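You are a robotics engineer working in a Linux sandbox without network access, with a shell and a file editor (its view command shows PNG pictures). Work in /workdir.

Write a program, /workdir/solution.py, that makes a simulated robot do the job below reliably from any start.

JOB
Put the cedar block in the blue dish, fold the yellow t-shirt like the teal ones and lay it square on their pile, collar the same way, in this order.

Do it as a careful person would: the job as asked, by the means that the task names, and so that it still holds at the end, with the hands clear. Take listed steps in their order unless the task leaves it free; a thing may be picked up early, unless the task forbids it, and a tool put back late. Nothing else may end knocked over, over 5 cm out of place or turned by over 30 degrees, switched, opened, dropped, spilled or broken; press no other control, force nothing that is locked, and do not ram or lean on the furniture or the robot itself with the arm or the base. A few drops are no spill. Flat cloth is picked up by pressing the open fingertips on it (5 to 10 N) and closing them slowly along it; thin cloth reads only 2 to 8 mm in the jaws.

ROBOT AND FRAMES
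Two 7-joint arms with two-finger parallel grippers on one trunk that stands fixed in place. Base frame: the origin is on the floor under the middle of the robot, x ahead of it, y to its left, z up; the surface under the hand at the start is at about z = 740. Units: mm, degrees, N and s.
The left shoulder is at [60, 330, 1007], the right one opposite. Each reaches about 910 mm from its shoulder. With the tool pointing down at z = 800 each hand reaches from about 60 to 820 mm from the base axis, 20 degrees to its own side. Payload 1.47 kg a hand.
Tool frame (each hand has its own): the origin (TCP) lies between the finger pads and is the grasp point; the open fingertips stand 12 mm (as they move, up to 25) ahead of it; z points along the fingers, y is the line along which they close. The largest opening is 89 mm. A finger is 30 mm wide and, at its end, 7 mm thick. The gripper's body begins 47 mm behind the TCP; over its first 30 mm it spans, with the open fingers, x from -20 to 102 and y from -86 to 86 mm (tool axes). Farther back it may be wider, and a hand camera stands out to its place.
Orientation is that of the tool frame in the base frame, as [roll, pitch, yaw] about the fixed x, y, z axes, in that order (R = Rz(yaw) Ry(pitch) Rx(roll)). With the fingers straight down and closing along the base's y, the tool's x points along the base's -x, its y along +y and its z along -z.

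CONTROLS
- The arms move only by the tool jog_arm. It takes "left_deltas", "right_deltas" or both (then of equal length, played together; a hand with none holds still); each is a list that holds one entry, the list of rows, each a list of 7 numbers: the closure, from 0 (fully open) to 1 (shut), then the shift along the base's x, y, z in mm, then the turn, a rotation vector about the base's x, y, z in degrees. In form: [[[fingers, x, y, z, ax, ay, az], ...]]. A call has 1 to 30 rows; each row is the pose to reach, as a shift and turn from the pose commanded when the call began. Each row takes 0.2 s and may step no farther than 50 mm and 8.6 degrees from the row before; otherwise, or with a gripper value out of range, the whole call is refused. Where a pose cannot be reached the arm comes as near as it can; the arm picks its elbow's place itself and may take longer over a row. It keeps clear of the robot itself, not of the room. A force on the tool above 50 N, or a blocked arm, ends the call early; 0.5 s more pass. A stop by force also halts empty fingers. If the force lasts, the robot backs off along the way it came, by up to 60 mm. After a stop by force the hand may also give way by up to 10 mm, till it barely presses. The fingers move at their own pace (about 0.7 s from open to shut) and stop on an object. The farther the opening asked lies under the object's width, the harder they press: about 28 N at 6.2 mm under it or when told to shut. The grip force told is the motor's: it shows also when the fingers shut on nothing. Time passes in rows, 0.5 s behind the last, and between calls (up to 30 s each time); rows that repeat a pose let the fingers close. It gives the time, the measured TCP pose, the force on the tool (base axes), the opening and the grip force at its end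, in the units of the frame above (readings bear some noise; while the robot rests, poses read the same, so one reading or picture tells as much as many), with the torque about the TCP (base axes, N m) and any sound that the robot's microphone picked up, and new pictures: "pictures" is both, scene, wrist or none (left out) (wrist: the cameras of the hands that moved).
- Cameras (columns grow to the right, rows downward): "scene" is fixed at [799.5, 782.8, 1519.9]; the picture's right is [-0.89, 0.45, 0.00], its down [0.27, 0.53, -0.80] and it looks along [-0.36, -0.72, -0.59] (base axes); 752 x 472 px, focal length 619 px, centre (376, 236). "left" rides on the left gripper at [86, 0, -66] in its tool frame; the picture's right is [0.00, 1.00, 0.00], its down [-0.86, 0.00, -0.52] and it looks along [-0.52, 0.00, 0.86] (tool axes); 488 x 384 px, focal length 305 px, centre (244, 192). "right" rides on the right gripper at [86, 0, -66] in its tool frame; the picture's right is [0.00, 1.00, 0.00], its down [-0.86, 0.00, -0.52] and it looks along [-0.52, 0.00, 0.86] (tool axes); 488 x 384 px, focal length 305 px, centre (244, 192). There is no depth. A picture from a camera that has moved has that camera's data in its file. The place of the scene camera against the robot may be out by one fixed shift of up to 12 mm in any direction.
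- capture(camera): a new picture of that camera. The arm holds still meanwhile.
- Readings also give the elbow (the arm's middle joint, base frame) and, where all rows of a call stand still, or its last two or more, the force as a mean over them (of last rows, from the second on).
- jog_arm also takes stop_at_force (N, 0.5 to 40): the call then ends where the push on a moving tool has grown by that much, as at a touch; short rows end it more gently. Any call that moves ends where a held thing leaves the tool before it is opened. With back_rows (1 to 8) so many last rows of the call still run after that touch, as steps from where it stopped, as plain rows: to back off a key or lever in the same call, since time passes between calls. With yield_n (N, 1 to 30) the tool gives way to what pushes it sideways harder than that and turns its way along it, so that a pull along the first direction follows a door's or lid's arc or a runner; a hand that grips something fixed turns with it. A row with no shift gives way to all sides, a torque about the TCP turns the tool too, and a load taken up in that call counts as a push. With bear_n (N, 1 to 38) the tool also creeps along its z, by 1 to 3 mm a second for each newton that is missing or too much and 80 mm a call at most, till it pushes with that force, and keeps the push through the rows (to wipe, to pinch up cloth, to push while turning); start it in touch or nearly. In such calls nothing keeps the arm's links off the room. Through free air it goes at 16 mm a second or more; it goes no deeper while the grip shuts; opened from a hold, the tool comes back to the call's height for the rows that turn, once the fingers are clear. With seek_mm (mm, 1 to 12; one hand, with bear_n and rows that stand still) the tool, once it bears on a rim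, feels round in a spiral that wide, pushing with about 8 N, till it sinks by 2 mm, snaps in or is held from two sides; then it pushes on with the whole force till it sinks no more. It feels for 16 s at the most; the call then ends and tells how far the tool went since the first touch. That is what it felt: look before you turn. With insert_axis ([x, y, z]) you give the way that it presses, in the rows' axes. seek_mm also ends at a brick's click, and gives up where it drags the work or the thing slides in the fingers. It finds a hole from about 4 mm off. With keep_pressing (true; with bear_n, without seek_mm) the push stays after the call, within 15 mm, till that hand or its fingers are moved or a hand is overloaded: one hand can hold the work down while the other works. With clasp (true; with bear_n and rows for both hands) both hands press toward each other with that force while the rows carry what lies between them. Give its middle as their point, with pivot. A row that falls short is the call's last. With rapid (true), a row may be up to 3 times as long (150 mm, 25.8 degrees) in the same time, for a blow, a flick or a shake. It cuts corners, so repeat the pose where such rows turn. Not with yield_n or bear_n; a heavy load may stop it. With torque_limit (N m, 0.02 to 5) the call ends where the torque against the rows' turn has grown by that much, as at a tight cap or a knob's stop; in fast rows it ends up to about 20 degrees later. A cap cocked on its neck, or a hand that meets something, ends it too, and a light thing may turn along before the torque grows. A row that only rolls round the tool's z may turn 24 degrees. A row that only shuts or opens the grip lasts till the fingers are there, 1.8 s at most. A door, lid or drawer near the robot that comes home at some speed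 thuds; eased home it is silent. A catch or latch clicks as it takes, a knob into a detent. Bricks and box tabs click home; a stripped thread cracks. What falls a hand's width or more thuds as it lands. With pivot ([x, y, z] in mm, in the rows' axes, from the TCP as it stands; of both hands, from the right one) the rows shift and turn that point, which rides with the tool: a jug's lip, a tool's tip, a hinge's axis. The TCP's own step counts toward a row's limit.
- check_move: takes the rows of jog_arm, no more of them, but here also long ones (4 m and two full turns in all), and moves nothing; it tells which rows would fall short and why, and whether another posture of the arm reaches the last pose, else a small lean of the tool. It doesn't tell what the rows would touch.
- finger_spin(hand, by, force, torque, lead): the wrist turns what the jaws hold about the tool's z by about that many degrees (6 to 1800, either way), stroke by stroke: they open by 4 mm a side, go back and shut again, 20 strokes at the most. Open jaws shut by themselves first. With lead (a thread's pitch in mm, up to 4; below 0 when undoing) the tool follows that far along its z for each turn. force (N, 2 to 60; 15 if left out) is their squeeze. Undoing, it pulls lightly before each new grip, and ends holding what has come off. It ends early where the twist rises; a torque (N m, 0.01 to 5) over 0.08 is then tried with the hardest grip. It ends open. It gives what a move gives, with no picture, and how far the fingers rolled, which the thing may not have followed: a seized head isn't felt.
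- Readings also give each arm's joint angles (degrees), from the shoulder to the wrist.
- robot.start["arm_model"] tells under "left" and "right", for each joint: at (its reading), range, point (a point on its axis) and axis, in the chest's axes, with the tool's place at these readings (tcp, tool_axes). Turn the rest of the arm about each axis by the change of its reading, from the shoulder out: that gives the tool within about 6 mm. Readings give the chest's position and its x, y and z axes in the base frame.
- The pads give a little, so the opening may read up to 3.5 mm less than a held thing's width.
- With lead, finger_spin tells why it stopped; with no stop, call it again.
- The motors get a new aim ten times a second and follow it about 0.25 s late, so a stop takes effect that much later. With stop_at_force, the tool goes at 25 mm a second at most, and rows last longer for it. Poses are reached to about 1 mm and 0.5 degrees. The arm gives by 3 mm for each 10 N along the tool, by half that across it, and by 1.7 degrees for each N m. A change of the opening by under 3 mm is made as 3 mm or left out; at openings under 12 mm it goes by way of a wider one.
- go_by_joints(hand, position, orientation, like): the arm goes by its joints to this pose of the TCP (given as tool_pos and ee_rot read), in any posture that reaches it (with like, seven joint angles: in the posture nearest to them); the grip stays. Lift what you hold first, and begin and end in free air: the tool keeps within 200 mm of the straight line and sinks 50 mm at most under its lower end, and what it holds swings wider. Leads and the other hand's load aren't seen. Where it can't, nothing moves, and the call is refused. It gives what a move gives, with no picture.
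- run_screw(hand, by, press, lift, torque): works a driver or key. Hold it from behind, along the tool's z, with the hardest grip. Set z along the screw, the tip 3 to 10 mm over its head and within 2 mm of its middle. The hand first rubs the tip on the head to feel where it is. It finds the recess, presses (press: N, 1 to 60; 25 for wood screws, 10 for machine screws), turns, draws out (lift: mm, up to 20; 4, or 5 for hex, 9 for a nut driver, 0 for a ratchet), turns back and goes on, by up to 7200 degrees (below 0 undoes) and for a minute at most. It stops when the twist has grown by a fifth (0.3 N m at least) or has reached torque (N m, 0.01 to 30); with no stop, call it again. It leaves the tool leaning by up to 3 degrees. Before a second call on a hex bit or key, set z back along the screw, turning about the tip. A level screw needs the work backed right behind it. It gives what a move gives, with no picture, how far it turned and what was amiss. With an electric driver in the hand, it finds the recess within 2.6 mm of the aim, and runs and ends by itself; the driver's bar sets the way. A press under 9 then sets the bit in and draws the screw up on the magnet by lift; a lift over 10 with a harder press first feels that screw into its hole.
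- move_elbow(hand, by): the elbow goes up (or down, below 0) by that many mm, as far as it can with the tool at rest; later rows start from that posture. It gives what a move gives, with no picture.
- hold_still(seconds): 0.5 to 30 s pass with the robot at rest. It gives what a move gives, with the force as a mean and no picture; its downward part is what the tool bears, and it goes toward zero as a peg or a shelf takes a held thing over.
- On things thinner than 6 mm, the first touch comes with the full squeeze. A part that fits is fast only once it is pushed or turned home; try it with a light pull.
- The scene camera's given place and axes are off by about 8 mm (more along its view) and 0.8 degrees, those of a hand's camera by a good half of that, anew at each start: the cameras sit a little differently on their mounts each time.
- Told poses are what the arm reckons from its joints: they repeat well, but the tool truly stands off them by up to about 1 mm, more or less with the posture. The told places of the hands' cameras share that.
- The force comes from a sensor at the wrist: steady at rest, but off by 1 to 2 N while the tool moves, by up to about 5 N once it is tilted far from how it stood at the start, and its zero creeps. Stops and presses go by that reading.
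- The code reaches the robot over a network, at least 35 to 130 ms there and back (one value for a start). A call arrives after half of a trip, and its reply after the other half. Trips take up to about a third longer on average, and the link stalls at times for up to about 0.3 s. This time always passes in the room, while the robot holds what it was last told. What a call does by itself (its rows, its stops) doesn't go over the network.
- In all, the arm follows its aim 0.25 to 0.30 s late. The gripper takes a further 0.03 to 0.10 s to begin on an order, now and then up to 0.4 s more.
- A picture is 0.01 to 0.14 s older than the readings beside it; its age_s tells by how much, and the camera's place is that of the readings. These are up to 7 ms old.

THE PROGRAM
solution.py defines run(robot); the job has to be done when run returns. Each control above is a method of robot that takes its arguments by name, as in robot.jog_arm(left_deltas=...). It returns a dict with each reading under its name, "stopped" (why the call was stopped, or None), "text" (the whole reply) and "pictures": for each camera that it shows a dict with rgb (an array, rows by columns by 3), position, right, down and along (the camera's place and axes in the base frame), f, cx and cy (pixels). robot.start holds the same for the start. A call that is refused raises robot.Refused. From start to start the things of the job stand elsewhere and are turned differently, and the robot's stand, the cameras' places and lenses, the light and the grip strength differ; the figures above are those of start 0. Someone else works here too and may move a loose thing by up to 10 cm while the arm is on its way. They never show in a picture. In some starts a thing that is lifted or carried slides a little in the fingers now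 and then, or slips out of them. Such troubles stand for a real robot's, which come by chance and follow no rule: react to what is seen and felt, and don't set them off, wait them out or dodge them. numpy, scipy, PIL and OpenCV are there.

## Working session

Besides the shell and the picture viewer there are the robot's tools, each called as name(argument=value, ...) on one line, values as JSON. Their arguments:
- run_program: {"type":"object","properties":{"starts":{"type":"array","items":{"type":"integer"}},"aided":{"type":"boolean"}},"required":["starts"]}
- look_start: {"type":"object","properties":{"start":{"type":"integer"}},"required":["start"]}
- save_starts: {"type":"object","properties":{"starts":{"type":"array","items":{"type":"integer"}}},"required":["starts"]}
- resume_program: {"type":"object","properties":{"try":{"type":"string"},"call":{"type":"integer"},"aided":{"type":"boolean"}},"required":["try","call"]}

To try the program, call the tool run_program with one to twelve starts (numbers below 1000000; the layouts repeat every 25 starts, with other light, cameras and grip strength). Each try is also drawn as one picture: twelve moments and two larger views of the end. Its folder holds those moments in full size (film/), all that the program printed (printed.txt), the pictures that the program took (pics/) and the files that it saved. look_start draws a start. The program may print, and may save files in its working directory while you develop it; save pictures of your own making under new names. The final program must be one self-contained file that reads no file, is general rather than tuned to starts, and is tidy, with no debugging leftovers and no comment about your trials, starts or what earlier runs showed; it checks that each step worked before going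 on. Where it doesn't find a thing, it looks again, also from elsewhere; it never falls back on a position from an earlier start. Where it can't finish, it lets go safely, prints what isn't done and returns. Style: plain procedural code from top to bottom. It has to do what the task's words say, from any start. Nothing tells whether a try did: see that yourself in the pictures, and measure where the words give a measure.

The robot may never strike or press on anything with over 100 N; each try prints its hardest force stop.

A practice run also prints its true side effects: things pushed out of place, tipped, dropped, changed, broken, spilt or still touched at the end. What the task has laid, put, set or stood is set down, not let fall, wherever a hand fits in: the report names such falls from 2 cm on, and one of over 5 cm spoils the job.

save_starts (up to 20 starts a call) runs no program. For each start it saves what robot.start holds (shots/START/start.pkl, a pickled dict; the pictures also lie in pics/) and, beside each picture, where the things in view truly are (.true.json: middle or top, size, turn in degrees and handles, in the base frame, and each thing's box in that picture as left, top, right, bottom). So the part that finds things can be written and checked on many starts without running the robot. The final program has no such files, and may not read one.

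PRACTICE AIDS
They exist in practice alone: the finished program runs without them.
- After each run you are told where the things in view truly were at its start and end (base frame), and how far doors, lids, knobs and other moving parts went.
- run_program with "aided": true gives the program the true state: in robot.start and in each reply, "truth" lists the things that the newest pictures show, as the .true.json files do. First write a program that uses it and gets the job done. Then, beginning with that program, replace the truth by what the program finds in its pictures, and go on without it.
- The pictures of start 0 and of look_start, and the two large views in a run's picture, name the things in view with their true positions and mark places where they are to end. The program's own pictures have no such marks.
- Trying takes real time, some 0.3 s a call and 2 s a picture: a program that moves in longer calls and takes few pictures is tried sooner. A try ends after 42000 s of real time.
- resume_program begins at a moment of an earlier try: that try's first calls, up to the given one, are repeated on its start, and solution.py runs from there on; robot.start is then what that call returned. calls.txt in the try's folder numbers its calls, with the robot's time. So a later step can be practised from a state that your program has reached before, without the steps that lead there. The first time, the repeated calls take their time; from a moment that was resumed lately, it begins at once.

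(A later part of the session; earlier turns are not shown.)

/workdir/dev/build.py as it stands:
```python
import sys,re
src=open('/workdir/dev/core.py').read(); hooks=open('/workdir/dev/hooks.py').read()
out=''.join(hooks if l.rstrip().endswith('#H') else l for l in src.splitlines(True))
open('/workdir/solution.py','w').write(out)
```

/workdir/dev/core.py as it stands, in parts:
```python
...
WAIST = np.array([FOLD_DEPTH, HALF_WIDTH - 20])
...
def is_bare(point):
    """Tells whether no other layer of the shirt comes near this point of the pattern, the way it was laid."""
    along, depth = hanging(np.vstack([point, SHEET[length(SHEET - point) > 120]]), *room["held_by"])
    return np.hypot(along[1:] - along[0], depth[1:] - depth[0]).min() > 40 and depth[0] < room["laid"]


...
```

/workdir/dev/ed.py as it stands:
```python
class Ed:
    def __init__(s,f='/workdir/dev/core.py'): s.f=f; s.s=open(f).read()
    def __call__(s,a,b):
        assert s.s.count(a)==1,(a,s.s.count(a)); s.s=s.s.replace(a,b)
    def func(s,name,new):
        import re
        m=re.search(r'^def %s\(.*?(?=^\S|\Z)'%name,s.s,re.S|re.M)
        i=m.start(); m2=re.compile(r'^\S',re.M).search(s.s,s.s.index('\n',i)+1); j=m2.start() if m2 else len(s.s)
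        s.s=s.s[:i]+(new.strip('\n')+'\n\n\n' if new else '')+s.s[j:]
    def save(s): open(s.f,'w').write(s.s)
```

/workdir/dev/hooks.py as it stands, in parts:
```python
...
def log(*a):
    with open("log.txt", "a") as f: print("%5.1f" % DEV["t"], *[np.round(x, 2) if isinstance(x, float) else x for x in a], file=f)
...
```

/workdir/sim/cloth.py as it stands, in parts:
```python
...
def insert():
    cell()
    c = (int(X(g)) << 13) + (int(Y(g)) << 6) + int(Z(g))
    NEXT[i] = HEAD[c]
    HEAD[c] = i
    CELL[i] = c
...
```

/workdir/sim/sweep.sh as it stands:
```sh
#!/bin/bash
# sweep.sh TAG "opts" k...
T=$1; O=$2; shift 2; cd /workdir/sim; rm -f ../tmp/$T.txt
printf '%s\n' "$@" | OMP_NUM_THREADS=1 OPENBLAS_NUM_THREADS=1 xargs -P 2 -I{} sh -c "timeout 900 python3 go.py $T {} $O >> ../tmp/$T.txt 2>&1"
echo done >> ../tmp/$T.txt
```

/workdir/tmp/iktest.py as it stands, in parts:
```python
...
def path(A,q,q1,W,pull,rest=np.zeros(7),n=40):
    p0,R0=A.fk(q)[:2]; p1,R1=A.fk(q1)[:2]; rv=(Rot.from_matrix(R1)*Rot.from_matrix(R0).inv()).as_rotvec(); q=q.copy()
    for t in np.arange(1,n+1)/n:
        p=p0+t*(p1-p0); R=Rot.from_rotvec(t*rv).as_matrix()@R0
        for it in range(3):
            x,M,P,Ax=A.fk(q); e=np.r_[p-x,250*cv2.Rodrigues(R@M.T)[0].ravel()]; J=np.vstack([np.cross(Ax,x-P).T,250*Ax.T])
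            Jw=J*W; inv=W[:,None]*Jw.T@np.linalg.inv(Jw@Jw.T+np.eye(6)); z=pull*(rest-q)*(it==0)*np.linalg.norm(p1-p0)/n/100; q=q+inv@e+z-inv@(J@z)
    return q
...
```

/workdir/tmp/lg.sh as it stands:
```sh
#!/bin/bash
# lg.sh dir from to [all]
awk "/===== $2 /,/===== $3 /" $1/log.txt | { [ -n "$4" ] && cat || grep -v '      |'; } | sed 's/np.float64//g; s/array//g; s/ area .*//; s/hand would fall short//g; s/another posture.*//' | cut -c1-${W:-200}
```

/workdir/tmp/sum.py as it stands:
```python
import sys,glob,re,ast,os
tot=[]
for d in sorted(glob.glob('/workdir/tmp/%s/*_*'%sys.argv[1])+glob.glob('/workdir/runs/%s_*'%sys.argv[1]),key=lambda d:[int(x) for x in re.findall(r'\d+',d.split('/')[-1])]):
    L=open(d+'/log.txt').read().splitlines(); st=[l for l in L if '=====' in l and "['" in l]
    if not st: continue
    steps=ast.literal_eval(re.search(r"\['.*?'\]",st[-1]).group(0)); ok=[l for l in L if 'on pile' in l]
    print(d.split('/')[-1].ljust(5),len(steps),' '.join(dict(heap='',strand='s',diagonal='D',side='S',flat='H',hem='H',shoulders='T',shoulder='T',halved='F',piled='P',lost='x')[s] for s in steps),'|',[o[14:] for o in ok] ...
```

View /workdir/tmp/a.png

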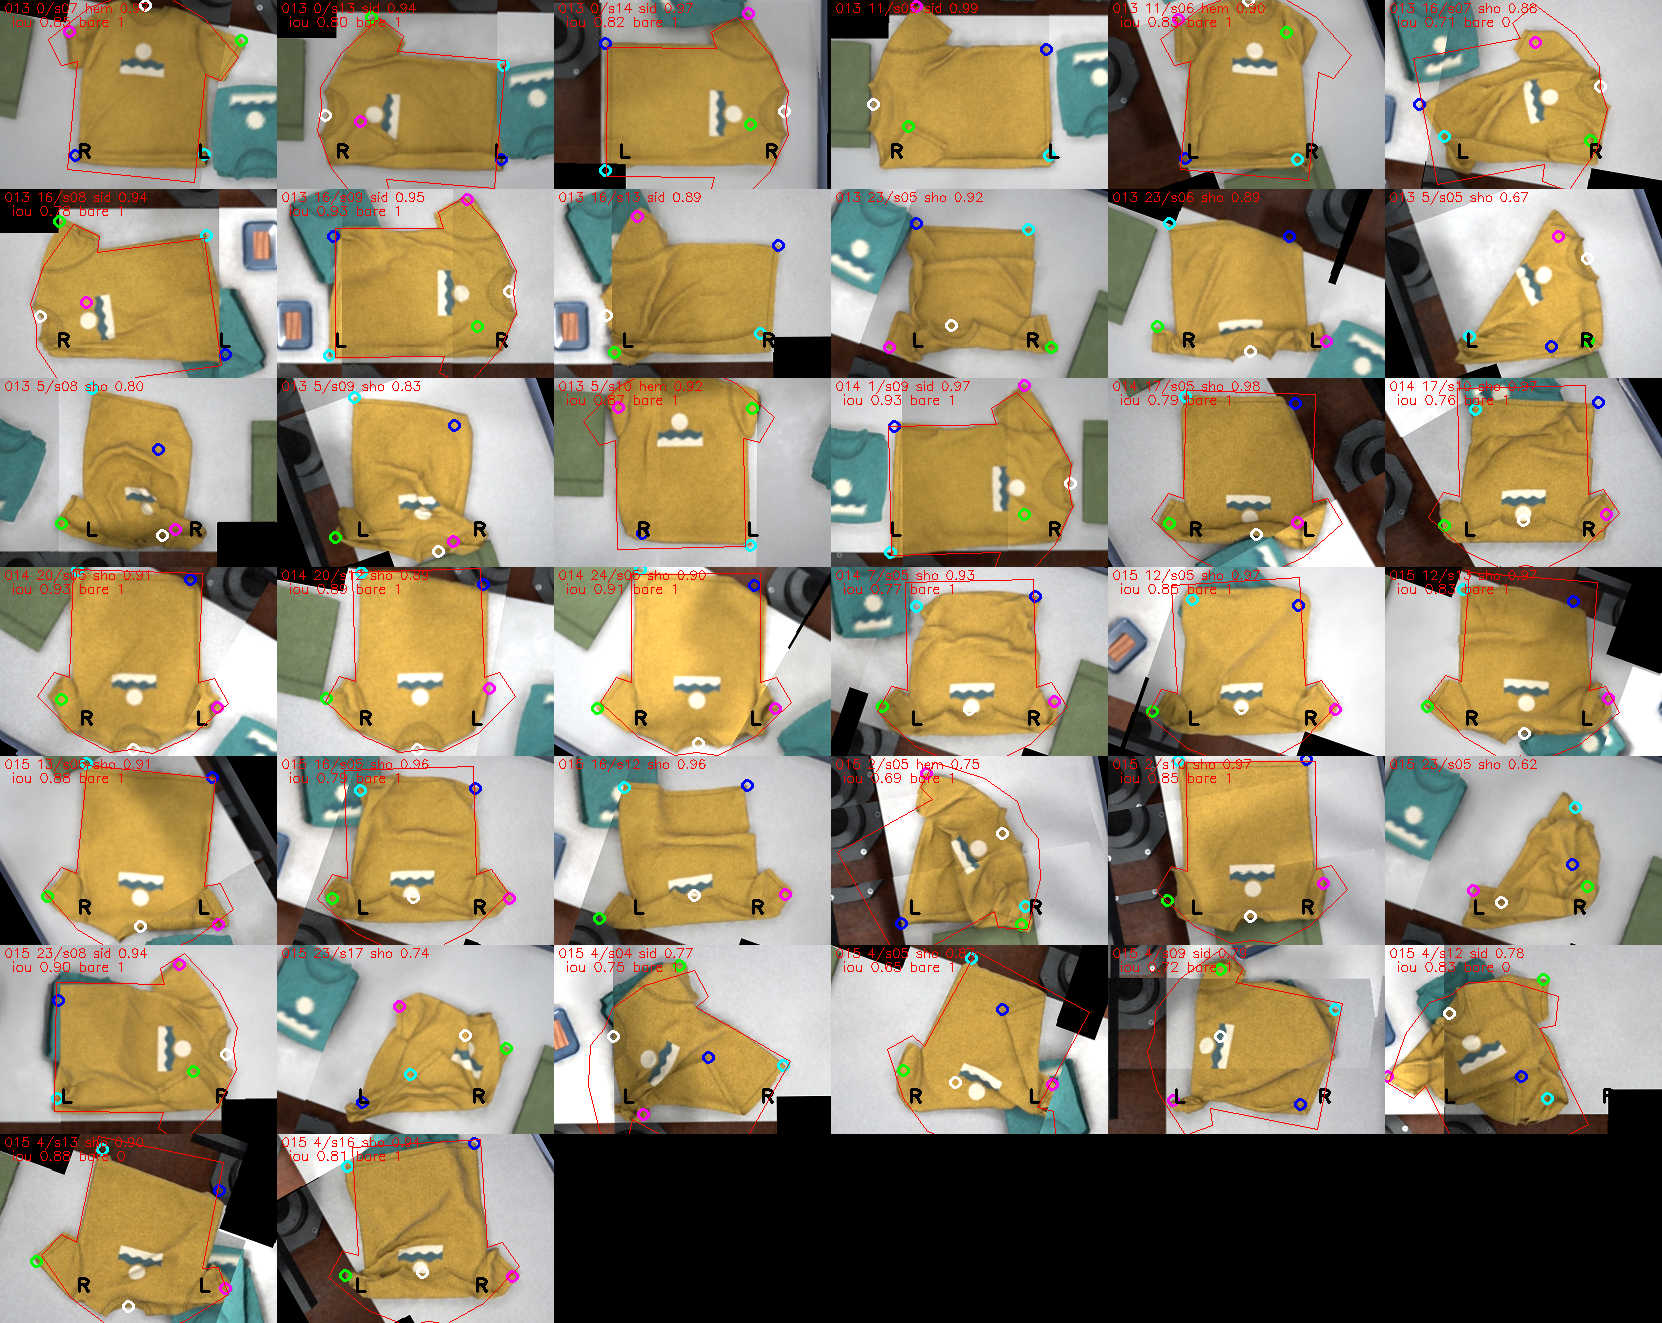

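```bash
cd /workdir; cat > tmp/e5.py <<'E'
import sys; sys.path.insert(0,'/workdir/dev')
from ed import Ed
e=Ed()
e('if score > .7 and chest and all(is_bare(WAIST * [1, side]) for side in (1, -1)):','if score > .7 and chest:')
e('MOST_STEPS = 42','MOST_STEPS = 26')
e.save()
E
python3 tmp/e5.py; cp dev/core.py dev/core_r16.py; python3 dev/build.py; python3 -m pyflakes solution.py 2>/dev/null | head; sim/sweep.sh A2 "MOST_STEPS=7" 24:0 13:0; python3 tmp/sum.py A2; grep -c Traceback tmp/A2.txt
```

```text
13_0  5  s D H F | ["off [-16.   8.   9.   5.] out [ 4.  3.  4. 11.] [-81.  -8.   2.] {'turn': 0.21, 'coll': 0.34, 'edge': 0.72, 'size': 0.71, 'stic': 0.74, 'gaps': 0.15, 'pile': 0.69, 'lump': 0.83}"] ['right near wall']
24_0  7  s D T s D s | [] []
0
```

run_program(starts=[104,107,100,101,102,103,105,106,108,109,110,111], aided=false)

```text
start 104: the program ran to its end; ended at 972 s after 335 calls; force stops 0; side effects: none; picture: runs/016_start104/film.png
truly, at the start (base frame, mm): cedar block middle [580.0, -235.0, 791.0], turned -47.0 degrees; blue dish top [538.0, 18.0, 744.0], turned 113.0 degrees; yellow t-shirt middle [674.0, -701.0, 775.0], its own corners (two of the hem, then the upper outer ends) [[680.0, -621.0, 742.0], [697.0, -697.0, 741.0], [575.0, -715.0, 741.0], [748.0, -642.0, 743.0]], the middle of its top edge [620.0, -792.0, 742.0], 17% lying open; blue dish middle [538.0, 18.0, 749.0], turned -157.0 degrees; folded teal t-shirt middle [577.0, -240.0, 771.0], turned -58.0 degrees; folded teal t-shirt middle [582.0, -231.0, 750.0], turned -60.0 degrees
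truly, at the end (base frame, mm): cedar block middle [538.0, 19.0, 754.0], turned 23.0 degrees; blue dish top [538.0, 18.0, 744.0], turned 113.0 degrees; yellow t-shirt middle [579.0, -233.0, 794.0], its own corners (two of the hem, then the upper outer ends) [[651.0, -199.0, 786.0], [735.0, -246.0, 786.0], [604.0, -217.0, 801.0], [565.0, -217.0, 787.0]], the middle of its top edge [676.0, -146.0, 784.0], 29% lying open
Not done: the shirt does not lie neatly folded on the pile.

start 107: the program ran to its end; ended at 280 s after 102 calls; force stops 0; side effects: none; picture: runs/016_start107/film.png
truly, at the start (base frame, mm): cedar block middle [586.0, -138.0, 791.0], turned -53.0 degrees; blue dish top [411.0, 169.0, 744.0], turned 94.0 degrees; yellow t-shirt middle [620.0, -541.0, 775.0], its own corners (two of the hem, then the upper outer ends) [[624.0, -460.0, 742.0], [643.0, -536.0, 741.0], [522.0, -558.0, 741.0], [693.0, -480.0, 743.0]], the middle of its top edge [568.0, -633.0, 742.0], 17% lying open; folded teal t-shirt middle [582.0, -143.0, 771.0], turned -64.0 degrees; folded teal t-shirt middle [589.0, -135.0, 750.0], turned -67.0 degrees; blue dish middle [411.0, 169.0, 749.0], turned -176.0 degrees
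truly, at the end (base frame, mm): cedar block middle [412.0, 169.0, 754.0], turned 4.0 degrees; blue dish top [411.0, 169.0, 744.0], turned 94.0 degrees; yellow t-shirt middle [581.0, -145.0, 794.0], its own corners (two of the hem, then the upper outer ends) [[672.0, -106.0, 783.0], [682.0, -155.0, 785.0], [599.0, -111.0, 804.0], [607.0, -124.0, 782.0]], the middle of its top edge [684.0, -82.0, 781.0], 28% lying open
The block is in the dish and the shirt lies folded on the pile.

start 100: the program ran to its end; ended at 762 s after 273 calls; force stops 0; side effects: none; picture: runs/016_start100/film.png
truly, at the start (base frame, mm): cedar block middle [618.0, 11.0, 791.0], turned -66.0 degrees; blue dish top [479.0, 289.0, 744.0], turned 80.0 degrees; yellow t-shirt middle [624.0, -431.0, 775.0], its own corners (two of the hem, then the upper outer ends) [[647.0, -354.0, 742.0], [647.0, -432.0, 741.0], [524.0, -423.0, 741.0], [709.0, -390.0, 743.0]], the middle of its top edge [551.0, -508.0, 742.0], 17% lying open; folded teal t-shirt middle [613.0, 7.0, 771.0], turned -76.0 degrees; blue dish middle [479.0, 289.0, 749.0], turned 170.0 degrees; folded teal t-shirt middle [624.0, 20.0, 750.0], turned -79.0 degrees
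truly, at the end (base frame, mm): cedar block middle [488.0, 286.0, 754.0], turned -11.0 degrees; blue dish top [479.0, 289.0, 744.0], turned 80.0 degrees; yellow t-shirt middle [601.0, 12.0, 794.0], its own corners (two of the hem, then the upper outer ends) [[701.0, 48.0, 789.0], [727.0, -27.0, 783.0], [599.0, 23.0, 782.0], [625.0, -12.0, 786.0]], the middle of its top edge [707.0, 39.0, 796.0], 29% lying open
The block is in the dish and the shirt lies folded on the pile.

start 101: the program ran to its end; ended at 758 s after 264 calls; force stops 0; side effects: none; picture: runs/016_start101/film.png
truly, at the start (base frame, mm): cedar block middle [561.0, 11.0, 791.0], turned -81.0 degrees; blue dish top [589.0, 219.0, 744.0], turned 103.0 degrees; yellow t-shirt middle [627.0, -432.0, 775.0], its own corners (two of the hem, then the upper outer ends) [[625.0, -351.0, 742.0], [649.0, -425.0, 741.0], [530.0, -456.0, 741.0], [695.0, -366.0, 743.0]], the middle of its top edge [582.0, -528.0, 742.0], 17% lying open; folded teal t-shirt middle [555.0, 9.0, 771.0], turned -91.0 degrees; folded teal t-shirt middle [564.0, 11.0, 750.0], turned -94.0 degrees; blue dish middle [589.0, 219.0, 749.0], turned -167.0 degrees
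truly, at the end (base frame, mm): cedar block middle [597.0, 224.0, 754.0], turned -167.0 degrees; blue dish top [589.0, 219.0, 744.0], turned 103.0 degrees; yellow t-shirt middle [562.0, 21.0, 792.0], its own corners (two of the hem, then the upper outer ends) [[662.0, 17.0, 783.0], [665.0, -50.0, 783.0], [585.0, 50.0, 793.0], [597.0, 7.0, 782.0]], the middle of its top edge [683.0, 2.0, 781.0], 29% lying open
The block is in the dish and the shirt lies folded on the pile.

start 102: the program ran to its end; ended at 337 s after 149 calls; force stops 0; side effects: none; picture: runs/016_start102/film.png
truly, at the start (base frame, mm): cedar block middle [568.0, 208.0, 791.0], turned -46.0 degrees; blue dish top [573.0, 454.0, 744.0], turned 99.0 degrees; yellow t-shirt middle [630.0, -214.0, 775.0], its own corners (two of the hem, then the upper outer ends) [[629.0, -133.0, 742.0], [652.0, -208.0, 741.0], [533.0, -237.0, 741.0], [698.0, -148.0, 743.0]], the middle of its top edge [584.0, -310.0, 742.0], 17% lying open; folded teal t-shirt middle [565.0, 203.0, 771.0], turned -57.0 degrees; folded teal t-shirt middle [570.0, 212.0, 750.0], turned -60.0 degrees; blue dish middle [573.0, 454.0, 749.0], turned -171.0 degrees
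truly, at the end (base frame, mm): cedar block middle [580.0, 452.0, 754.0], turned 8.0 degrees; blue dish top [573.0, 454.0, 744.0], turned 99.0 degrees; yellow t-shirt middle [586.0, 87.0, 794.0], its own corners (two of the hem, then the upper outer ends) [[492.0, 118.0, 783.0], [562.0, 170.0, 783.0], [652.0, 114.0, 746.0], [524.0, 89.0, 794.0]], the middle of its top edge [592.0, 175.0, 803.0], 14% lying open; folded teal t-shirt middle [565.0, 203.0, 771.0], turned -57.0 degrees; folded teal t-shirt middle [570.0, 212.0, 750.0], turned -60.0 degrees
Not done: the shirt does not lie neatly folded on the pile, and the block is no longer in the dish.

start 103: the program ran to its end; ended at 246 s after 89 calls; force stops 0; side effects: none; picture: runs/016_start103/film.png
truly, at the start (base frame, mm): cedar block middle [597.0, 60.0, 791.0], turned -103.0 degrees; blue dish top [519.0, 282.0, 744.0], turned 86.0 degrees; yellow t-shirt middle [700.0, -471.0, 775.0], its own corners (two of the hem, then the upper outer ends) [[723.0, -393.0, 742.0], [723.0, -471.0, 741.0], [600.0, -464.0, 741.0], [785.0, -429.0, 743.0]], the middle of its top edge [628.0, -549.0, 742.0], 17% lying open; folded teal t-shirt middle [591.0, 59.0, 771.0], turned -114.0 degrees; folded teal t-shirt middle [601.0, 64.0, 750.0], turned -117.0 degrees; blue dish middle [519.0, 282.0, 749.0], turned 176.0 degrees
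truly, at the end (base frame, mm): cedar block middle [526.0, 282.0, 754.0], turned 177.0 degrees; blue dish top [519.0, 282.0, 744.0], turned 86.0 degrees; yellow t-shirt middle [590.0, 71.0, 793.0], its own corners (two of the hem, then the upper outer ends) [[703.0, 57.0, 783.0], [694.0, -13.0, 782.0], [621.0, 61.0, 782.0], [595.0, 44.0, 796.0]], the middle of its top edge [693.0, 26.0, 788.0], 28% lying open
The block is in the dish and the shirt lies folded on the pile.

start 105: the program ran to its end; ended at 413 s after 141 calls; force stops 0; side effects: none; picture: runs/016_start105/film.png
truly, at the start (base frame, mm): cedar block middle [483.0, 155.0, 791.0], turned -101.0 degrees; blue dish top [425.0, 377.0, 744.0], turned 79.0 degrees; yellow t-shirt middle [591.0, -368.0, 775.0], its own corners (two of the hem, then the upper outer ends) [[616.0, -292.0, 742.0], [614.0, -370.0, 741.0], [491.0, -357.0, 741.0], [677.0, -329.0, 743.0]], the middle of its top edge [515.0, -443.0, 742.0], 17% lying open; folded teal t-shirt middle [477.0, 155.0, 771.0], turned -112.0 degrees; folded teal t-shirt middle [487.0, 158.0, 750.0], turned -114.0 degrees; blue dish middle [425.0, 377.0, 749.0], turned 169.0 degrees
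truly, at the end (base frame, mm): cedar block middle [435.0, 376.0, 754.0], turned 169.0 degrees; blue dish top [425.0, 377.0, 744.0], turned 79.0 degrees; yellow t-shirt middle [475.0, 154.0, 795.0], its own corners (two of the hem, then the upper outer ends) [[609.0, 139.0, 777.0], [559.0, 76.0, 783.0], [475.0, 150.0, 782.0], [464.0, 132.0, 803.0]], the middle of its top edge [574.0, 109.0, 792.0], 29% lying open
The block is in the dish and the shirt lies folded on the pile.

start 106: the program ran to its end; ended at 737 s after 254 calls; force stops 0; side effects: none; picture: runs/016_start106/film.png
truly, at the start (base frame, mm): cedar block middle [594.0, 212.0, 791.0], turned -79.0 degrees; blue dish top [579.0, 478.0, 744.0], turned 117.0 degrees; yellow t-shirt middle [688.0, -166.0, 775.0], its own corners (two of the hem, then the upper outer ends) [[695.0, -86.0, 742.0], [711.0, -162.0, 741.0], [589.0, -179.0, 741.0], [763.0, -108.0, 743.0]], the middle of its top edge [632.0, -257.0, 742.0], 17% lying open; blue dish middle [579.0, 478.0, 749.0], turned -153.0 degrees
truly, at the end (base frame, mm): cedar block middle [587.0, 480.0, 754.0], turned -153.0 degrees; blue dish top [579.0, 478.0, 744.0], turned 117.0 degrees; yellow t-shirt middle [588.0, 227.0, 795.0], its own corners (two of the hem, then the upper outer ends) [[705.0, 222.0, 780.0], [697.0, 195.0, 780.0], [614.0, 212.0, 782.0], [583.0, 192.0, 805.0]], the middle of its top edge [701.0, 195.0, 791.0], 26% lying open
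The block is in the dish and the shirt lies folded on the pile.

start 108: the program ran to its end; ended at 241 s after 90 calls; force stops 0; side effects: none; picture: runs/016_start108/film.png
truly, at the start (base frame, mm): cedar block middle [564.0, 0.0, 791.0], turned -84.0 degrees; blue dish top [510.0, 228.0, 744.0], turned 69.0 degrees; yellow t-shirt middle [696.0, -486.0, 775.0], its own corners (two of the hem, then the upper outer ends) [[673.0, -408.0, 742.0], [716.0, -474.0, 741.0], [608.0, -534.0, 741.0], [745.0, -404.0, 743.0]], the middle of its top edge [677.0, -590.0, 742.0], 17% lying open; folded teal t-shirt middle [558.0, -3.0, 771.0], turned -94.0 degrees; folded teal t-shirt middle [568.0, -4.0, 750.0], turned -97.0 degrees; blue dish middle [510.0, 228.0, 749.0], turned 159.0 degrees
truly, at the end (base frame, mm): cedar block middle [516.0, 226.0, 754.0], turned -20.0 degrees; blue dish top [510.0, 228.0, 744.0], turned 69.0 degrees; yellow t-shirt middle [576.0, 2.0, 793.0], its own corners (two of the hem, then the upper outer ends) [[693.0, 24.0, 764.0], [659.0, -87.0, 783.0], [587.0, 12.0, 802.0], [607.0, 5.0, 782.0]], the middle of its top edge [689.0, -2.0, 783.0], 29% lying open
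The block is in the dish and the shirt lies folded on the pile.

start 109: the program ran to its end; ended at 452 s after 165 calls; force stops 0; side effects: none; picture: runs/016_start109/film.png
truly, at the start (base frame, mm): cedar block middle [551.0, 85.0, 791.0], turned -84.0 degrees; blue dish top [648.0, 281.0, 744.0], turned 93.0 degrees; yellow t-shirt middle [635.0, -459.0, 775.0], its own corners (two of the hem, then the upper outer ends) [[614.0, -381.0, 742.0], [655.0, -448.0, 741.0], [545.0, -504.0, 741.0], [686.0, -379.0, 743.0]], the middle of its top edge [613.0, -563.0, 742.0], 17% lying open; folded teal t-shirt middle [545.0, 83.0, 771.0], turned -95.0 degrees; folded teal t-shirt middle [554.0, 81.0, 750.0], turned -98.0 degrees; blue dish middle [648.0, 281.0, 749.0], turned -177.0 degrees
truly, at the end (base frame, mm): cedar block middle [649.0, 275.0, 754.0], turned 3.0 degrees; blue dish top [648.0, 281.0, 744.0], turned 93.0 degrees; yellow t-shirt middle [531.0, 76.0, 795.0], its own corners (two of the hem, then the upper outer ends) [[637.0, 108.0, 783.0], [579.0, 84.0, 793.0], [571.0, 84.0, 788.0], [548.0, 51.0, 805.0]], the middle of its top edge [665.0, 90.0, 782.0], 30% lying open
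The block is in the dish and the shirt lies folded on the pile.

start 110: the program ran to its end; ended at 509 s after 181 calls; force stops 0; side effects: none; picture: runs/016_start110/film.png
truly, at the start (base frame, mm): cedar block middle [567.0, 83.0, 791.0], turned -101.0 degrees; blue dish top [515.0, 319.0, 744.0], turned 101.0 degrees; yellow t-shirt middle [729.0, -373.0, 775.0], its own corners (two of the hem, then the upper outer ends) [[718.0, -293.0, 742.0], [750.0, -364.0, 741.0], [635.0, -409.0, 741.0], [789.0, -300.0, 743.0]], the middle of its top edge [695.0, -474.0, 742.0], 17% lying open; folded teal t-shirt middle [561.0, 83.0, 771.0], turned -112.0 degrees; folded teal t-shirt middle [571.0, 86.0, 750.0], turned -114.0 degrees; blue dish middle [515.0, 319.0, 749.0], turned -169.0 degrees
truly, at the end (base frame, mm): cedar block middle [516.0, 317.0, 754.0], turned -170.0 degrees; blue dish top [515.0, 319.0, 744.0], turned 101.0 degrees; yellow t-shirt middle [556.0, 91.0, 793.0], its own corners (two of the hem, then the upper outer ends) [[658.0, 50.0, 786.0], [642.0, -22.0, 775.0], [557.0, 108.0, 782.0], [554.0, 62.0, 791.0]], the middle of its top edge [657.0, 43.0, 791.0], 30% lying open
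The block is in the dish and the shirt lies folded on the pile.

start 111: the program ran to its end; ended at 422 s after 152 calls; force stops 0; side effects: none; picture: runs/016_start111/film.png
truly, at the start (base frame, mm): cedar block middle [602.0, 84.0, 791.0], turned -72.0 degrees; blue dish top [517.0, 384.0, 744.0], turned 84.0 degrees; yellow t-shirt middle [826.0, -330.0, 775.0], its own corners (two of the hem, then the upper outer ends) [[835.0, -250.0, 742.0], [849.0, -327.0, 741.0], [726.0, -341.0, 741.0], [902.0, -275.0, 743.0]], the middle of its top edge [768.0, -419.0, 742.0], 17% lying open; folded teal t-shirt middle [597.0, 81.0, 771.0], turned -82.0 degrees; folded teal t-shirt middle [609.0, 91.0, 750.0], turned -85.0 degrees; folded green shorts middle [598.0, -678.0, 748.0], turned -91.0 degrees; blue dish middle [517.0, 384.0, 749.0], turned 174.0 degrees
truly, at the end (base frame, mm): cedar block middle [519.0, 386.0, 754.0], turned -6.0 degrees; blue dish top [517.0, 384.0, 744.0], turned 84.0 degrees; yellow t-shirt middle [585.0, 92.0, 793.0], its own corners (two of the hem, then the upper outer ends) [[698.0, 156.0, 783.0], [669.0, 104.0, 783.0], [603.0, 94.0, 782.0], [622.0, 152.0, 803.0]], the middle of its top edge [708.0, 98.0, 786.0], 29% lying open
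The block is in the dish and the shirt lies folded on the pile.
```

```bash
cd /workdir; python3 tmp/sum.py 016 | sed "s/'//g; s/ \+/ /g" | cut -c1-700; python3 - <<'E'
import glob,cv2,numpy as np,re
ims=[]
for d in sorted(glob.glob('/workdir/runs/016_*')):
    for l in open(d+'/log.txt'):
        if 'packet area' in l:
            n=int(l.split('=====')[1].split()[0]); im=cv2.imread(f'{d}/v{n:02d}.png'); cv2.putText(im,d[-3:],(330,14),0,.6,(0,0,255),2); ims.append(cv2.resize(im,None,fx=.85,fy=.85,interpolation=cv2.INTER_AREA))
ims+=[ims[0]*0]*(-len(ims)%5); cv2.imwrite('/workdir/tmp/a.png',np.vstack([np.hstack(ims[i:i+5]) for i in range(0,len(ims),5)]))
E
```

```text
016_start100 22 s s D T s D T s D T F F P s s D T s D T F | ["off [ -2. -2. 5. -20.] out [10. 8. 10. 9.] [-68. -5. 3.] {turn: 0.26, coll: 0.18, edge: 0.9, size: 1.17, stic: 0.69, gaps: 0.0, pile: 0.65, lump: 0.67}", "off [-7. 3. -0. 8.] out [2. 1. 8. 3.] [-80. 2. 6.] {turn: 0.46, coll: 0.03, edge: 0.38, size: 0.62, stic: 0.51, gaps: 0.0, pile: 0.0, lump: 0.75}"] []
016_start101 21 s D H s D T F F P s s D s D s D s D T F | ["off [ 6. 7. 18. -0.] out [13. 2. 24. 6.] [-55. 7. 2.] {turn: 0.2, coll: 0.15, edge: 0.82, size: 1.24, stic: 1.6, gaps: 0.15, pile: 0.0, lump: 0.79}", "off [ 7. 17. -4. -5.] out [9. 3. 3. 2.] [-69. 2. 1.] {turn: 0.05, coll: 0.5, edge: 0.75, size: 0.61, stic: 0.45, gaps: 0.0, pile: 0.0, lump: 0.62}"] []
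016_start102 7 s s D T H F | [] []
016_start103 5 s D H F | ["off [-5. -1. -2. -4.] out [2. 2. 3. 2.] [-82. -4. 1.] {turn: 0.06, coll: 0.16, edge: 0.23, size: 0.38, stic: 0.21, gaps: 0.15, pile: 0.0, lump: 0.38}"] []
016_start104 26 s D s D T F s D T F P s s D s D T s D T s D T T F | ["off [12. 1. -8. 9.] out [12. 1. 3. 18.] [-64. 7. -4.] {turn: 0.35, coll: 0.57, edge: 0.53, size: 0.56, stic: 1.18, gaps: 0.0, pile: 0.0, lump: 0.88}"] []
016_start105 11 s s D T F F s D H F | ["off [ 7. -0. -8. 3.] out [4. 5. 8. 2.] [-77. -3. 3.] {turn: 0.29, coll: 0.23, edge: 0.36, size: 0.12, stic: 0.55, gaps: 0.0, pile: 0.0, lump: 0.67}"] []
016_start106 20 s D H T F P s s s D H T F P s s D T F | ["off [ 11. -1. -8. -16.] out [7. 3. 2. 5.] [-67. -5. 1.] {turn: 0.09, coll: 0.32, edge: 0.72, size: 0.89, stic: 0.36, gaps: 0.0, pile: 0.79, lump: 0.75}"] []
016_start107 6 s s D T F | ["off [ 2. -9. -2. 1.] out [7. 6. 7. 4.] [-64. 5. 5.] {turn: 0.41, coll: 0.44, edge: 0.43, size: 0.46, stic: 0.5, gaps: 0.0, pile: 0.0, lump: 0.5}"] []
016_start108 6 s s D T F | ["off [ 13. 4. -18. 3.] out [5. 8. 1. 1.] [-55. 7. 0.] {turn: 0.01, coll: 0.2, edge: 0.82, size: 0.35, stic: 0.52, gaps: 0.15, pile: 0.0, lump: 0.71}"] []
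016_start109 13 s s D T F P s s s D T F | ["off [ -3. -4. 2. -10.] out [7. 2. 7. 1.] [-72. -5. -2.] {turn: 0.13, coll: 0.51, edge: 0.46, size: 0.75, stic: 0.5, gaps: 0.0, pile: 0.0, lump: 0.92}", "off [ 3. -6. 7. 14.] out [8. 6. 6. 9.] [-62. -9. 4.] {turn: 0.32, coll: 0.25, edge: 0.65, size: 0.52, stic: 0.57, gaps: 0.0, pile: 0.0, lump: 0.75}"] []
016_start110 14 s s D T T F P s s D H H F | ["off [-6. 2. 6. 7.] out [ 9. 4. 7. 19.] [-80. -5. 3.] {turn: 0.28, coll: 0.1, edge: 0.33, size: 0.49, stic: 1.27, gaps: 0.0, pile: 0.0, lump: 0.92}", "off [ 4. -1. 1. 11.] out [9. 1. 8. 8.] [-81. -1. 6.] {turn: 0.54, coll: 0.06, edge: 0.49, size: 0.52, stic: 0.56, gaps: 0.15, pile: 0.0, lump: 0.79}"] []
016_start111 12 s s D H T s D s D T F | ["off [-2. 11. 7. -1.] out [8. 1. 6. 1.] [-80. -7. -3.] {turn: 0.24, coll: 0.34, edge: 0.52, size: 0.55, stic: 0.41, gaps: 0.3, pile: 0.0, lump: 0.79}"] []
```

View /workdir/tmp/a.png

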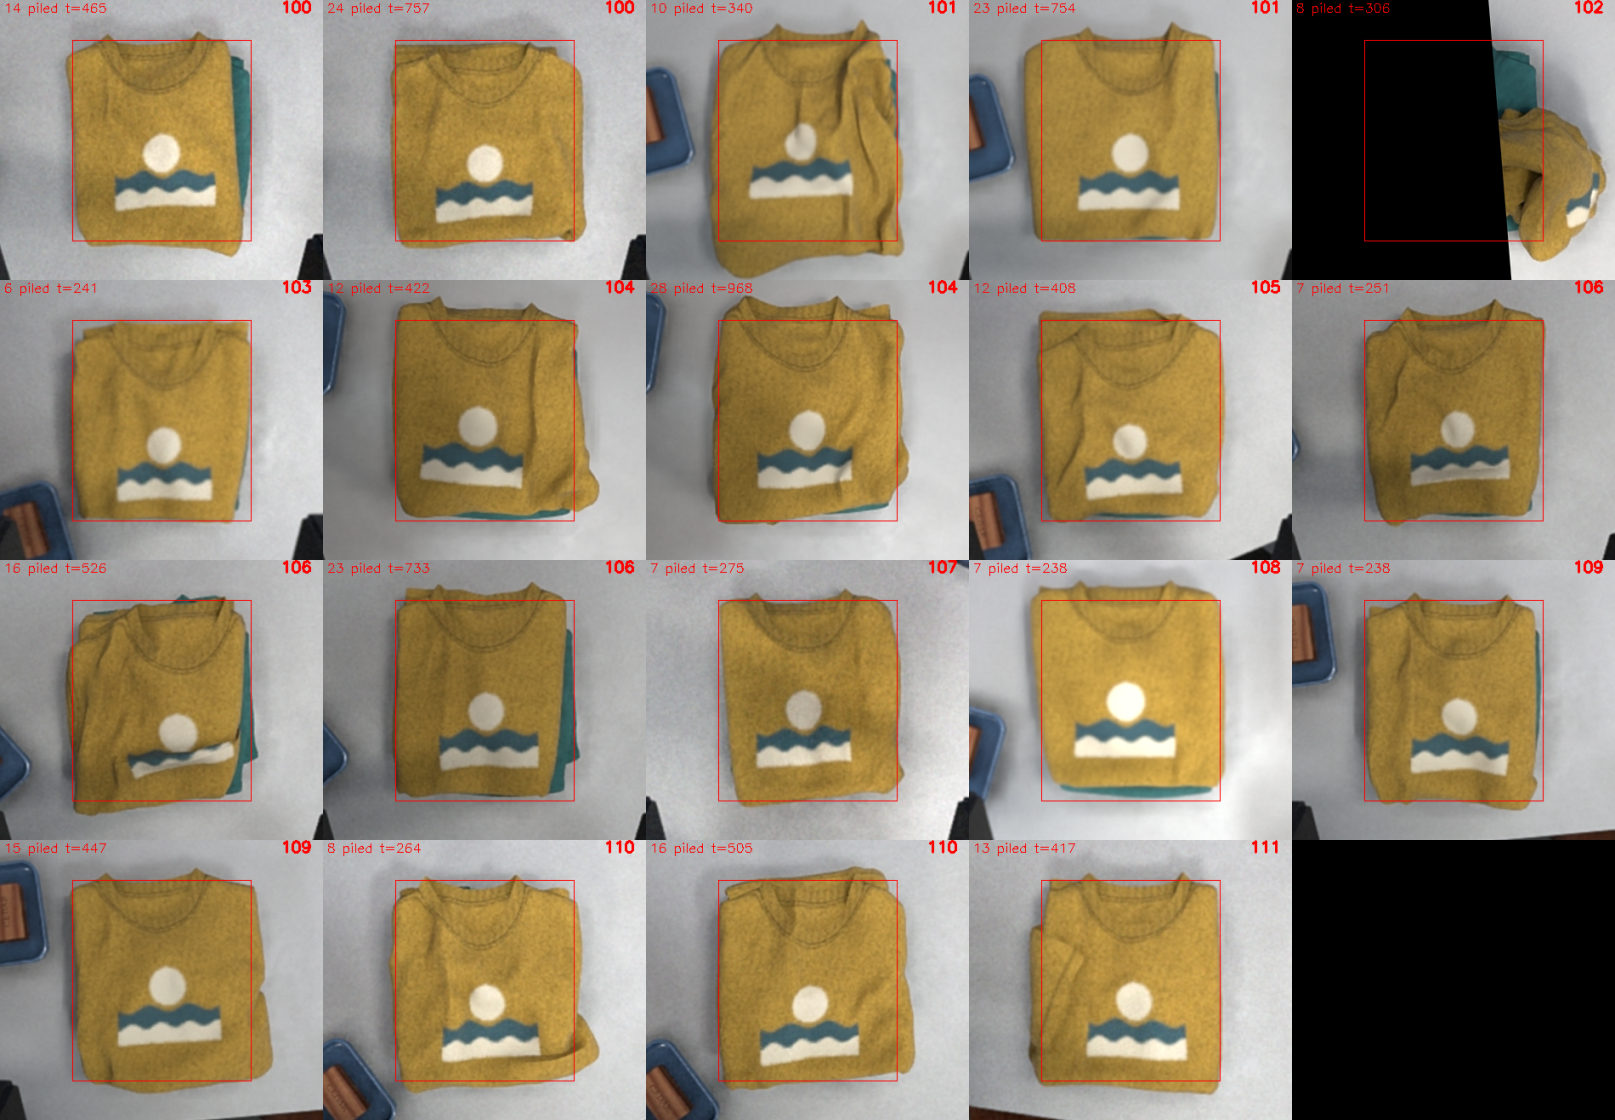

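```bash
cd /workdir; W=230 tmp/lg.sh runs/016_start102 7 9 all | sed 's/ W[0-9]*$//' | head -90
```

```text
266.4 ===== 7 ['heap', 'strand', 'strand', 'diagonal', 'shoulder', 'hem', 'halved']
266.4 print [ 685. -150.] 159.4 sun [([54., -1.])] band [ 22. 117.] None
266.4 chest [1. 1. 1.]
266.4 halved 249.05 [np.True_, np.False_]
268.7       | l [449, 290, 1297] w88.9 f[0, 0, 0] q[-19, -35, 15, 105, 11, 74, -4] r [618, -379, 1041] w88.5 f[0, 0, -1] q[0, 8, -6, 98, 1, 64, -1] 
270.4       | l [568, 92, 1038] w88.9 f[-1, 0, 0] q[-1, 9, 28, 98, -5, 64, 4] r [618, -380, 1040] w88.5 f[0, 0, 0] q[0, 8, -6, 98, 1, 64, -1] 
270.4 drape way 22 1 ['left', 'right'] [ 56. 214.]
270.4 check 16 every row is in reach
270.4 check 16 left : row 6 (row 6: the arm is stretched; short by 38.0 mm and 123.0 degrees; 
270.4 check 16 left : row 6 (row 6: the arm is stretched; short by 41.0 mm and 132.0 degrees; 
270.4 check 16 left : row 6 (row 6: the arm is stretched; short by 42.0 mm and 138.0 degrees; 
270.4 pinch {'left': (([ 518., -196.]), -184, (0.)), 'right': (([ 665., -254.]), 142, 24)}
275.8       | l [518, -195, 770] w39.9 f[0, 0, 1] q[30, 66, 38, 56, -37, 68, -121] r [664, -253, 772] w40.3 f[-1, 1, 2] q[-9, 59, 19, 62, -1, 79, -138] 
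277.7       | l [519, -201, 770] w4.9 f[1, 0, 6] q[32, 68, 37, 53, -37, 69, -121] r [661, -256, 773] w4.6 f[-1, 1, 6] q[-10, 58, 19, 64, 0, 78, -139] 
281.9       | l [551, 32, 1159] w4.6 f[-1, 0, 0] q[-1, 53, 103, 46, -69, 121, -176] r [603, -99, 1163] w4.2 f[0, 0, -1] q[-2, 22, 22, 62, 15, 90, -72] 
281.9 SHORT 16 of 30 303 time_s: 281.9
left_tool_pos: [550.9, 32.0, 1159.0]
left_ee_rot: [179.6, 1.9, 129.2]
left_contact_force: [-0.6, -0.4, 0.1]
left_wrist_torque: [0.01, -0.1, 0.06]
left_grip_width: 4.6
left_grasp_force: 27.8
left_joint angles: [-0.8, 53.1, 102.7, 45.6, -69.2, 121.3, -175.6]
left_elbow: [287.8, 281.8, 11
282.9       | l [553, 37, 1159] w4.6 f[-1, 0, 0] q[1, 60, 118, 46, -85, 128, -175] r [592, -79, 1163] w4.2 f[0, 1, -1] q[0, 18, 22, 69, 15, 85, -65] 
282.9 SHORT 0 of 16 280 time_s: 282.9
left_tool_pos: [552.7, 36.8, 1158.7]
left_ee_rot: [179.2, 1.9, 128.5]
left_contact_force: [-0.7, -0.1, -0.1]
left_wrist_torque: [0.04, -0.11, 0.07]
left_grip_width: 4.6
left_grasp_force: 28.1
left_joint angles: [1.0, 59.8, 118.4, 46.5, -85.2, 128.2, -174.8]
left_elbow: [299.9, 280.0, 1
283.7       | l [554, 39, 1160] w4.6 f[-3, 5, 0] q[0, 62, 122, 48, -88, 129, -174] r [583, -62, 1166] w4.2 f[2, -5, -1] q[1, 14, 22, 74, 16, 79, -57] 
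283.7 SHORT 0 of 15 260 time_s: 283.7
left_tool_pos: [554.2, 39.1, 1159.5]
left_ee_rot: [-180.0, 2.8, 128.3]
left_contact_force: [-2.9, 5.2, -0.2]
left_wrist_torque: [-0.62, -0.37, 0.15]
left_grip_width: 4.6
left_grasp_force: 28.2
left_joint angles: [0.5, 61.5, 122.1, 47.5, -87.6, 129.0, -174.5]
left_elbow: [304.0, 282.9, 
284.6       | l [556, 45, 1161] w4.6 f[-6, 15, 0] q[-3, 63, 124, 52, -86, 128, -172] r [578, -46, 1168] w4.2 f[6, -15, -1] q[3, 11, 22, 78, 16, 75, -49] 
284.6 SHORT 0 of 14 244 time_s: 284.6
left_tool_pos: [555.9, 45.1, 1161.3]
left_ee_rot: [-179.2, 4.6, 129.0]
left_contact_force: [-5.8, 15.1, -0.2]
left_wrist_torque: [-1.58, -0.64, 0.36]
left_grip_width: 4.6
left_grasp_force: 27.8
left_joint angles: [-2.9, 63.0, 124.3, 51.6, -86.4, 127.8, -172.5]
left_elbow: [310.1, 299.1
285.5       | l [557, 52, 1163] w4.6 f[-8, 24, 0] q[-6, 64, 126, 55, -86, 127, -171] r [572, -30, 1170] w4.2 f[8, -24, -1] q[5, 9, 22, 81, 16, 71, -40] 
285.5 SHORT 0 of 13 227 time_s: 285.5
left_tool_pos: [557.4, 52.5, 1163.0]
left_ee_rot: [-178.5, 6.2, 129.7]
left_contact_force: [-7.8, 24.3, 0.5]
left_wrist_torque: [-2.6, -0.87, 0.64]
left_grip_width: 4.6
left_grasp_force: 27.6
left_joint angles: [-5.8, 64.3, 126.0, 54.7, -85.5, 126.8, -171.0]
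left_elbow: [314.0, 313.1, 
286.5       | l [561, 58, 1165] w4.6 f[-13, 29, -2] q[-7, 66, 130, 56, -88, 128, -170] r [568, -16, 1173] w4.2 f[12, -29, 0] q[7, 9, 21, 82, 14, 69, -32] 
286.5 SHORT 0 of 12 212 time_s: 286.5
left_tool_pos: [560.6, 58.2, 1164.8]
left_ee_rot: [-177.6, 7.4, 130.8]
left_contact_force: [-13.2, 28.9, -1.7]
left_wrist_torque: [-3.09, -1.44, 0.77]
left_grip_width: 4.6
left_grasp_force: 28.0
left_joint angles: [-6.6, 66.3, 129.7, 56.2, -87.8, 127.5, -169.8]
left_elbow: [318.0, 319.
287.3       | l [569, 68, 1163] w4.6 f[-30, 26, -5] q[-9, 68, 131, 58, -88, 126, -169] r [566, 0, 1173] w4.2 f[30, -26, 4] q[10, 11, 22, 78, 10, 70, -21] 
287.3 SHORT 0 of 11 197 time_s: 287.3
left_tool_pos: [568.8, 67.7, 1162.6]
left_ee_rot: [-176.8, 8.6, 132.7]
left_contact_force: [-30.0, 26.3, -5.1]
left_wrist_torque: [-2.72, -3.14, 0.35]
left_grip_width: 4.6
left_grasp_force: 28.1
left_joint angles: [-8.7, 67.6, 130.6, 57.8, -87.7, 126.4, -168.6]
left_elbow: [321.2, 330.
288.6       | l [567, 63, 1166] w4.6 f[-1, -1, 0] q[-10, 68, 131, 59, -86, 125, -167] r [566, 3, 1178] w4.2 f[0, -2, 1] q[10, 11, 22, 79, 9, 69, -16] stopped in row 2 (right hand): the arm was blocked (hand on the other arm); the 
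289.7       | l [572, 84, 1165] w4.6 f[-6, 4, -1] q[-11, 70, 134, 59, -88, 127, -175] r [559, 22, 1174] w4.2 f[6, -3, 0] q[13, 11, 22, 79, 6, 68, -9] 
289.7 SHORT 0 of 28 423 time_s: 289.7
left_tool_pos: [571.9, 84.2, 1165.2]
left_ee_rot: [-175.4, 10.5, 126.8]
left_contact_force: [-5.7, 3.5, -1.3]
```

```bash
cd /workdir; ls runs/016_start102/ | tr '\n' ' '; tail -60 runs/016_start102/calls.txt | cut -c1-150 | head -30
```

```text
calls.txt film film.png g03_0153.png g03_0159.png g04_0182.png g04_0187.png g05_0219.png g05_0225.png g06_0256.png g06_0259.png g07_0281.png g07_0282.png g07_0283.png g07_0284.png g07_0285.png g07_0286.png g07_0287.png g07_0288.png g07_0289.png g07_0290.png g07_0291.png g07_0293.png g07_0294.png log.txt pics printed.txt s01.pkl s02.pkl s03.pkl s04.pkl s05.pkl s06.pkl s07.pkl s08.pkl solution.py v01.png v02.png v03.png v04.png v05.png v06.png v07.png v08.png 89 253.0 s jog_arm
90 256.0 s jog_arm
91 259.4 s jog_arm
92 261.6 s jog_arm
93 266.4 s jog_arm
94 268.7 s go_by_joints
95 270.4 s go_by_joints
96 270.5 s check_move
97 270.6 s check_move
98 270.7 s check_move
99 270.8 s check_move
100 275.8 s jog_arm
101 277.7 s jog_arm
102 281.9 s jog_arm
103 282.9 s jog_arm
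104 283.7 s jog_arm
105 284.6 s jog_arm
106 285.5 s jog_arm
107 286.5 s jog_arm
108 287.3 s jog_arm
109 288.6 s jog_arm
110 289.7 s jog_arm
111 290.6 s jog_arm
112 291.4 s jog_arm
113 293.0 s jog_arm
114 293.9 s jog_arm
115 294.7 s jog_arm
116 297.0 s jog_arm
117 298.0 s jog_arm
118 302.3 s jog_arm
```

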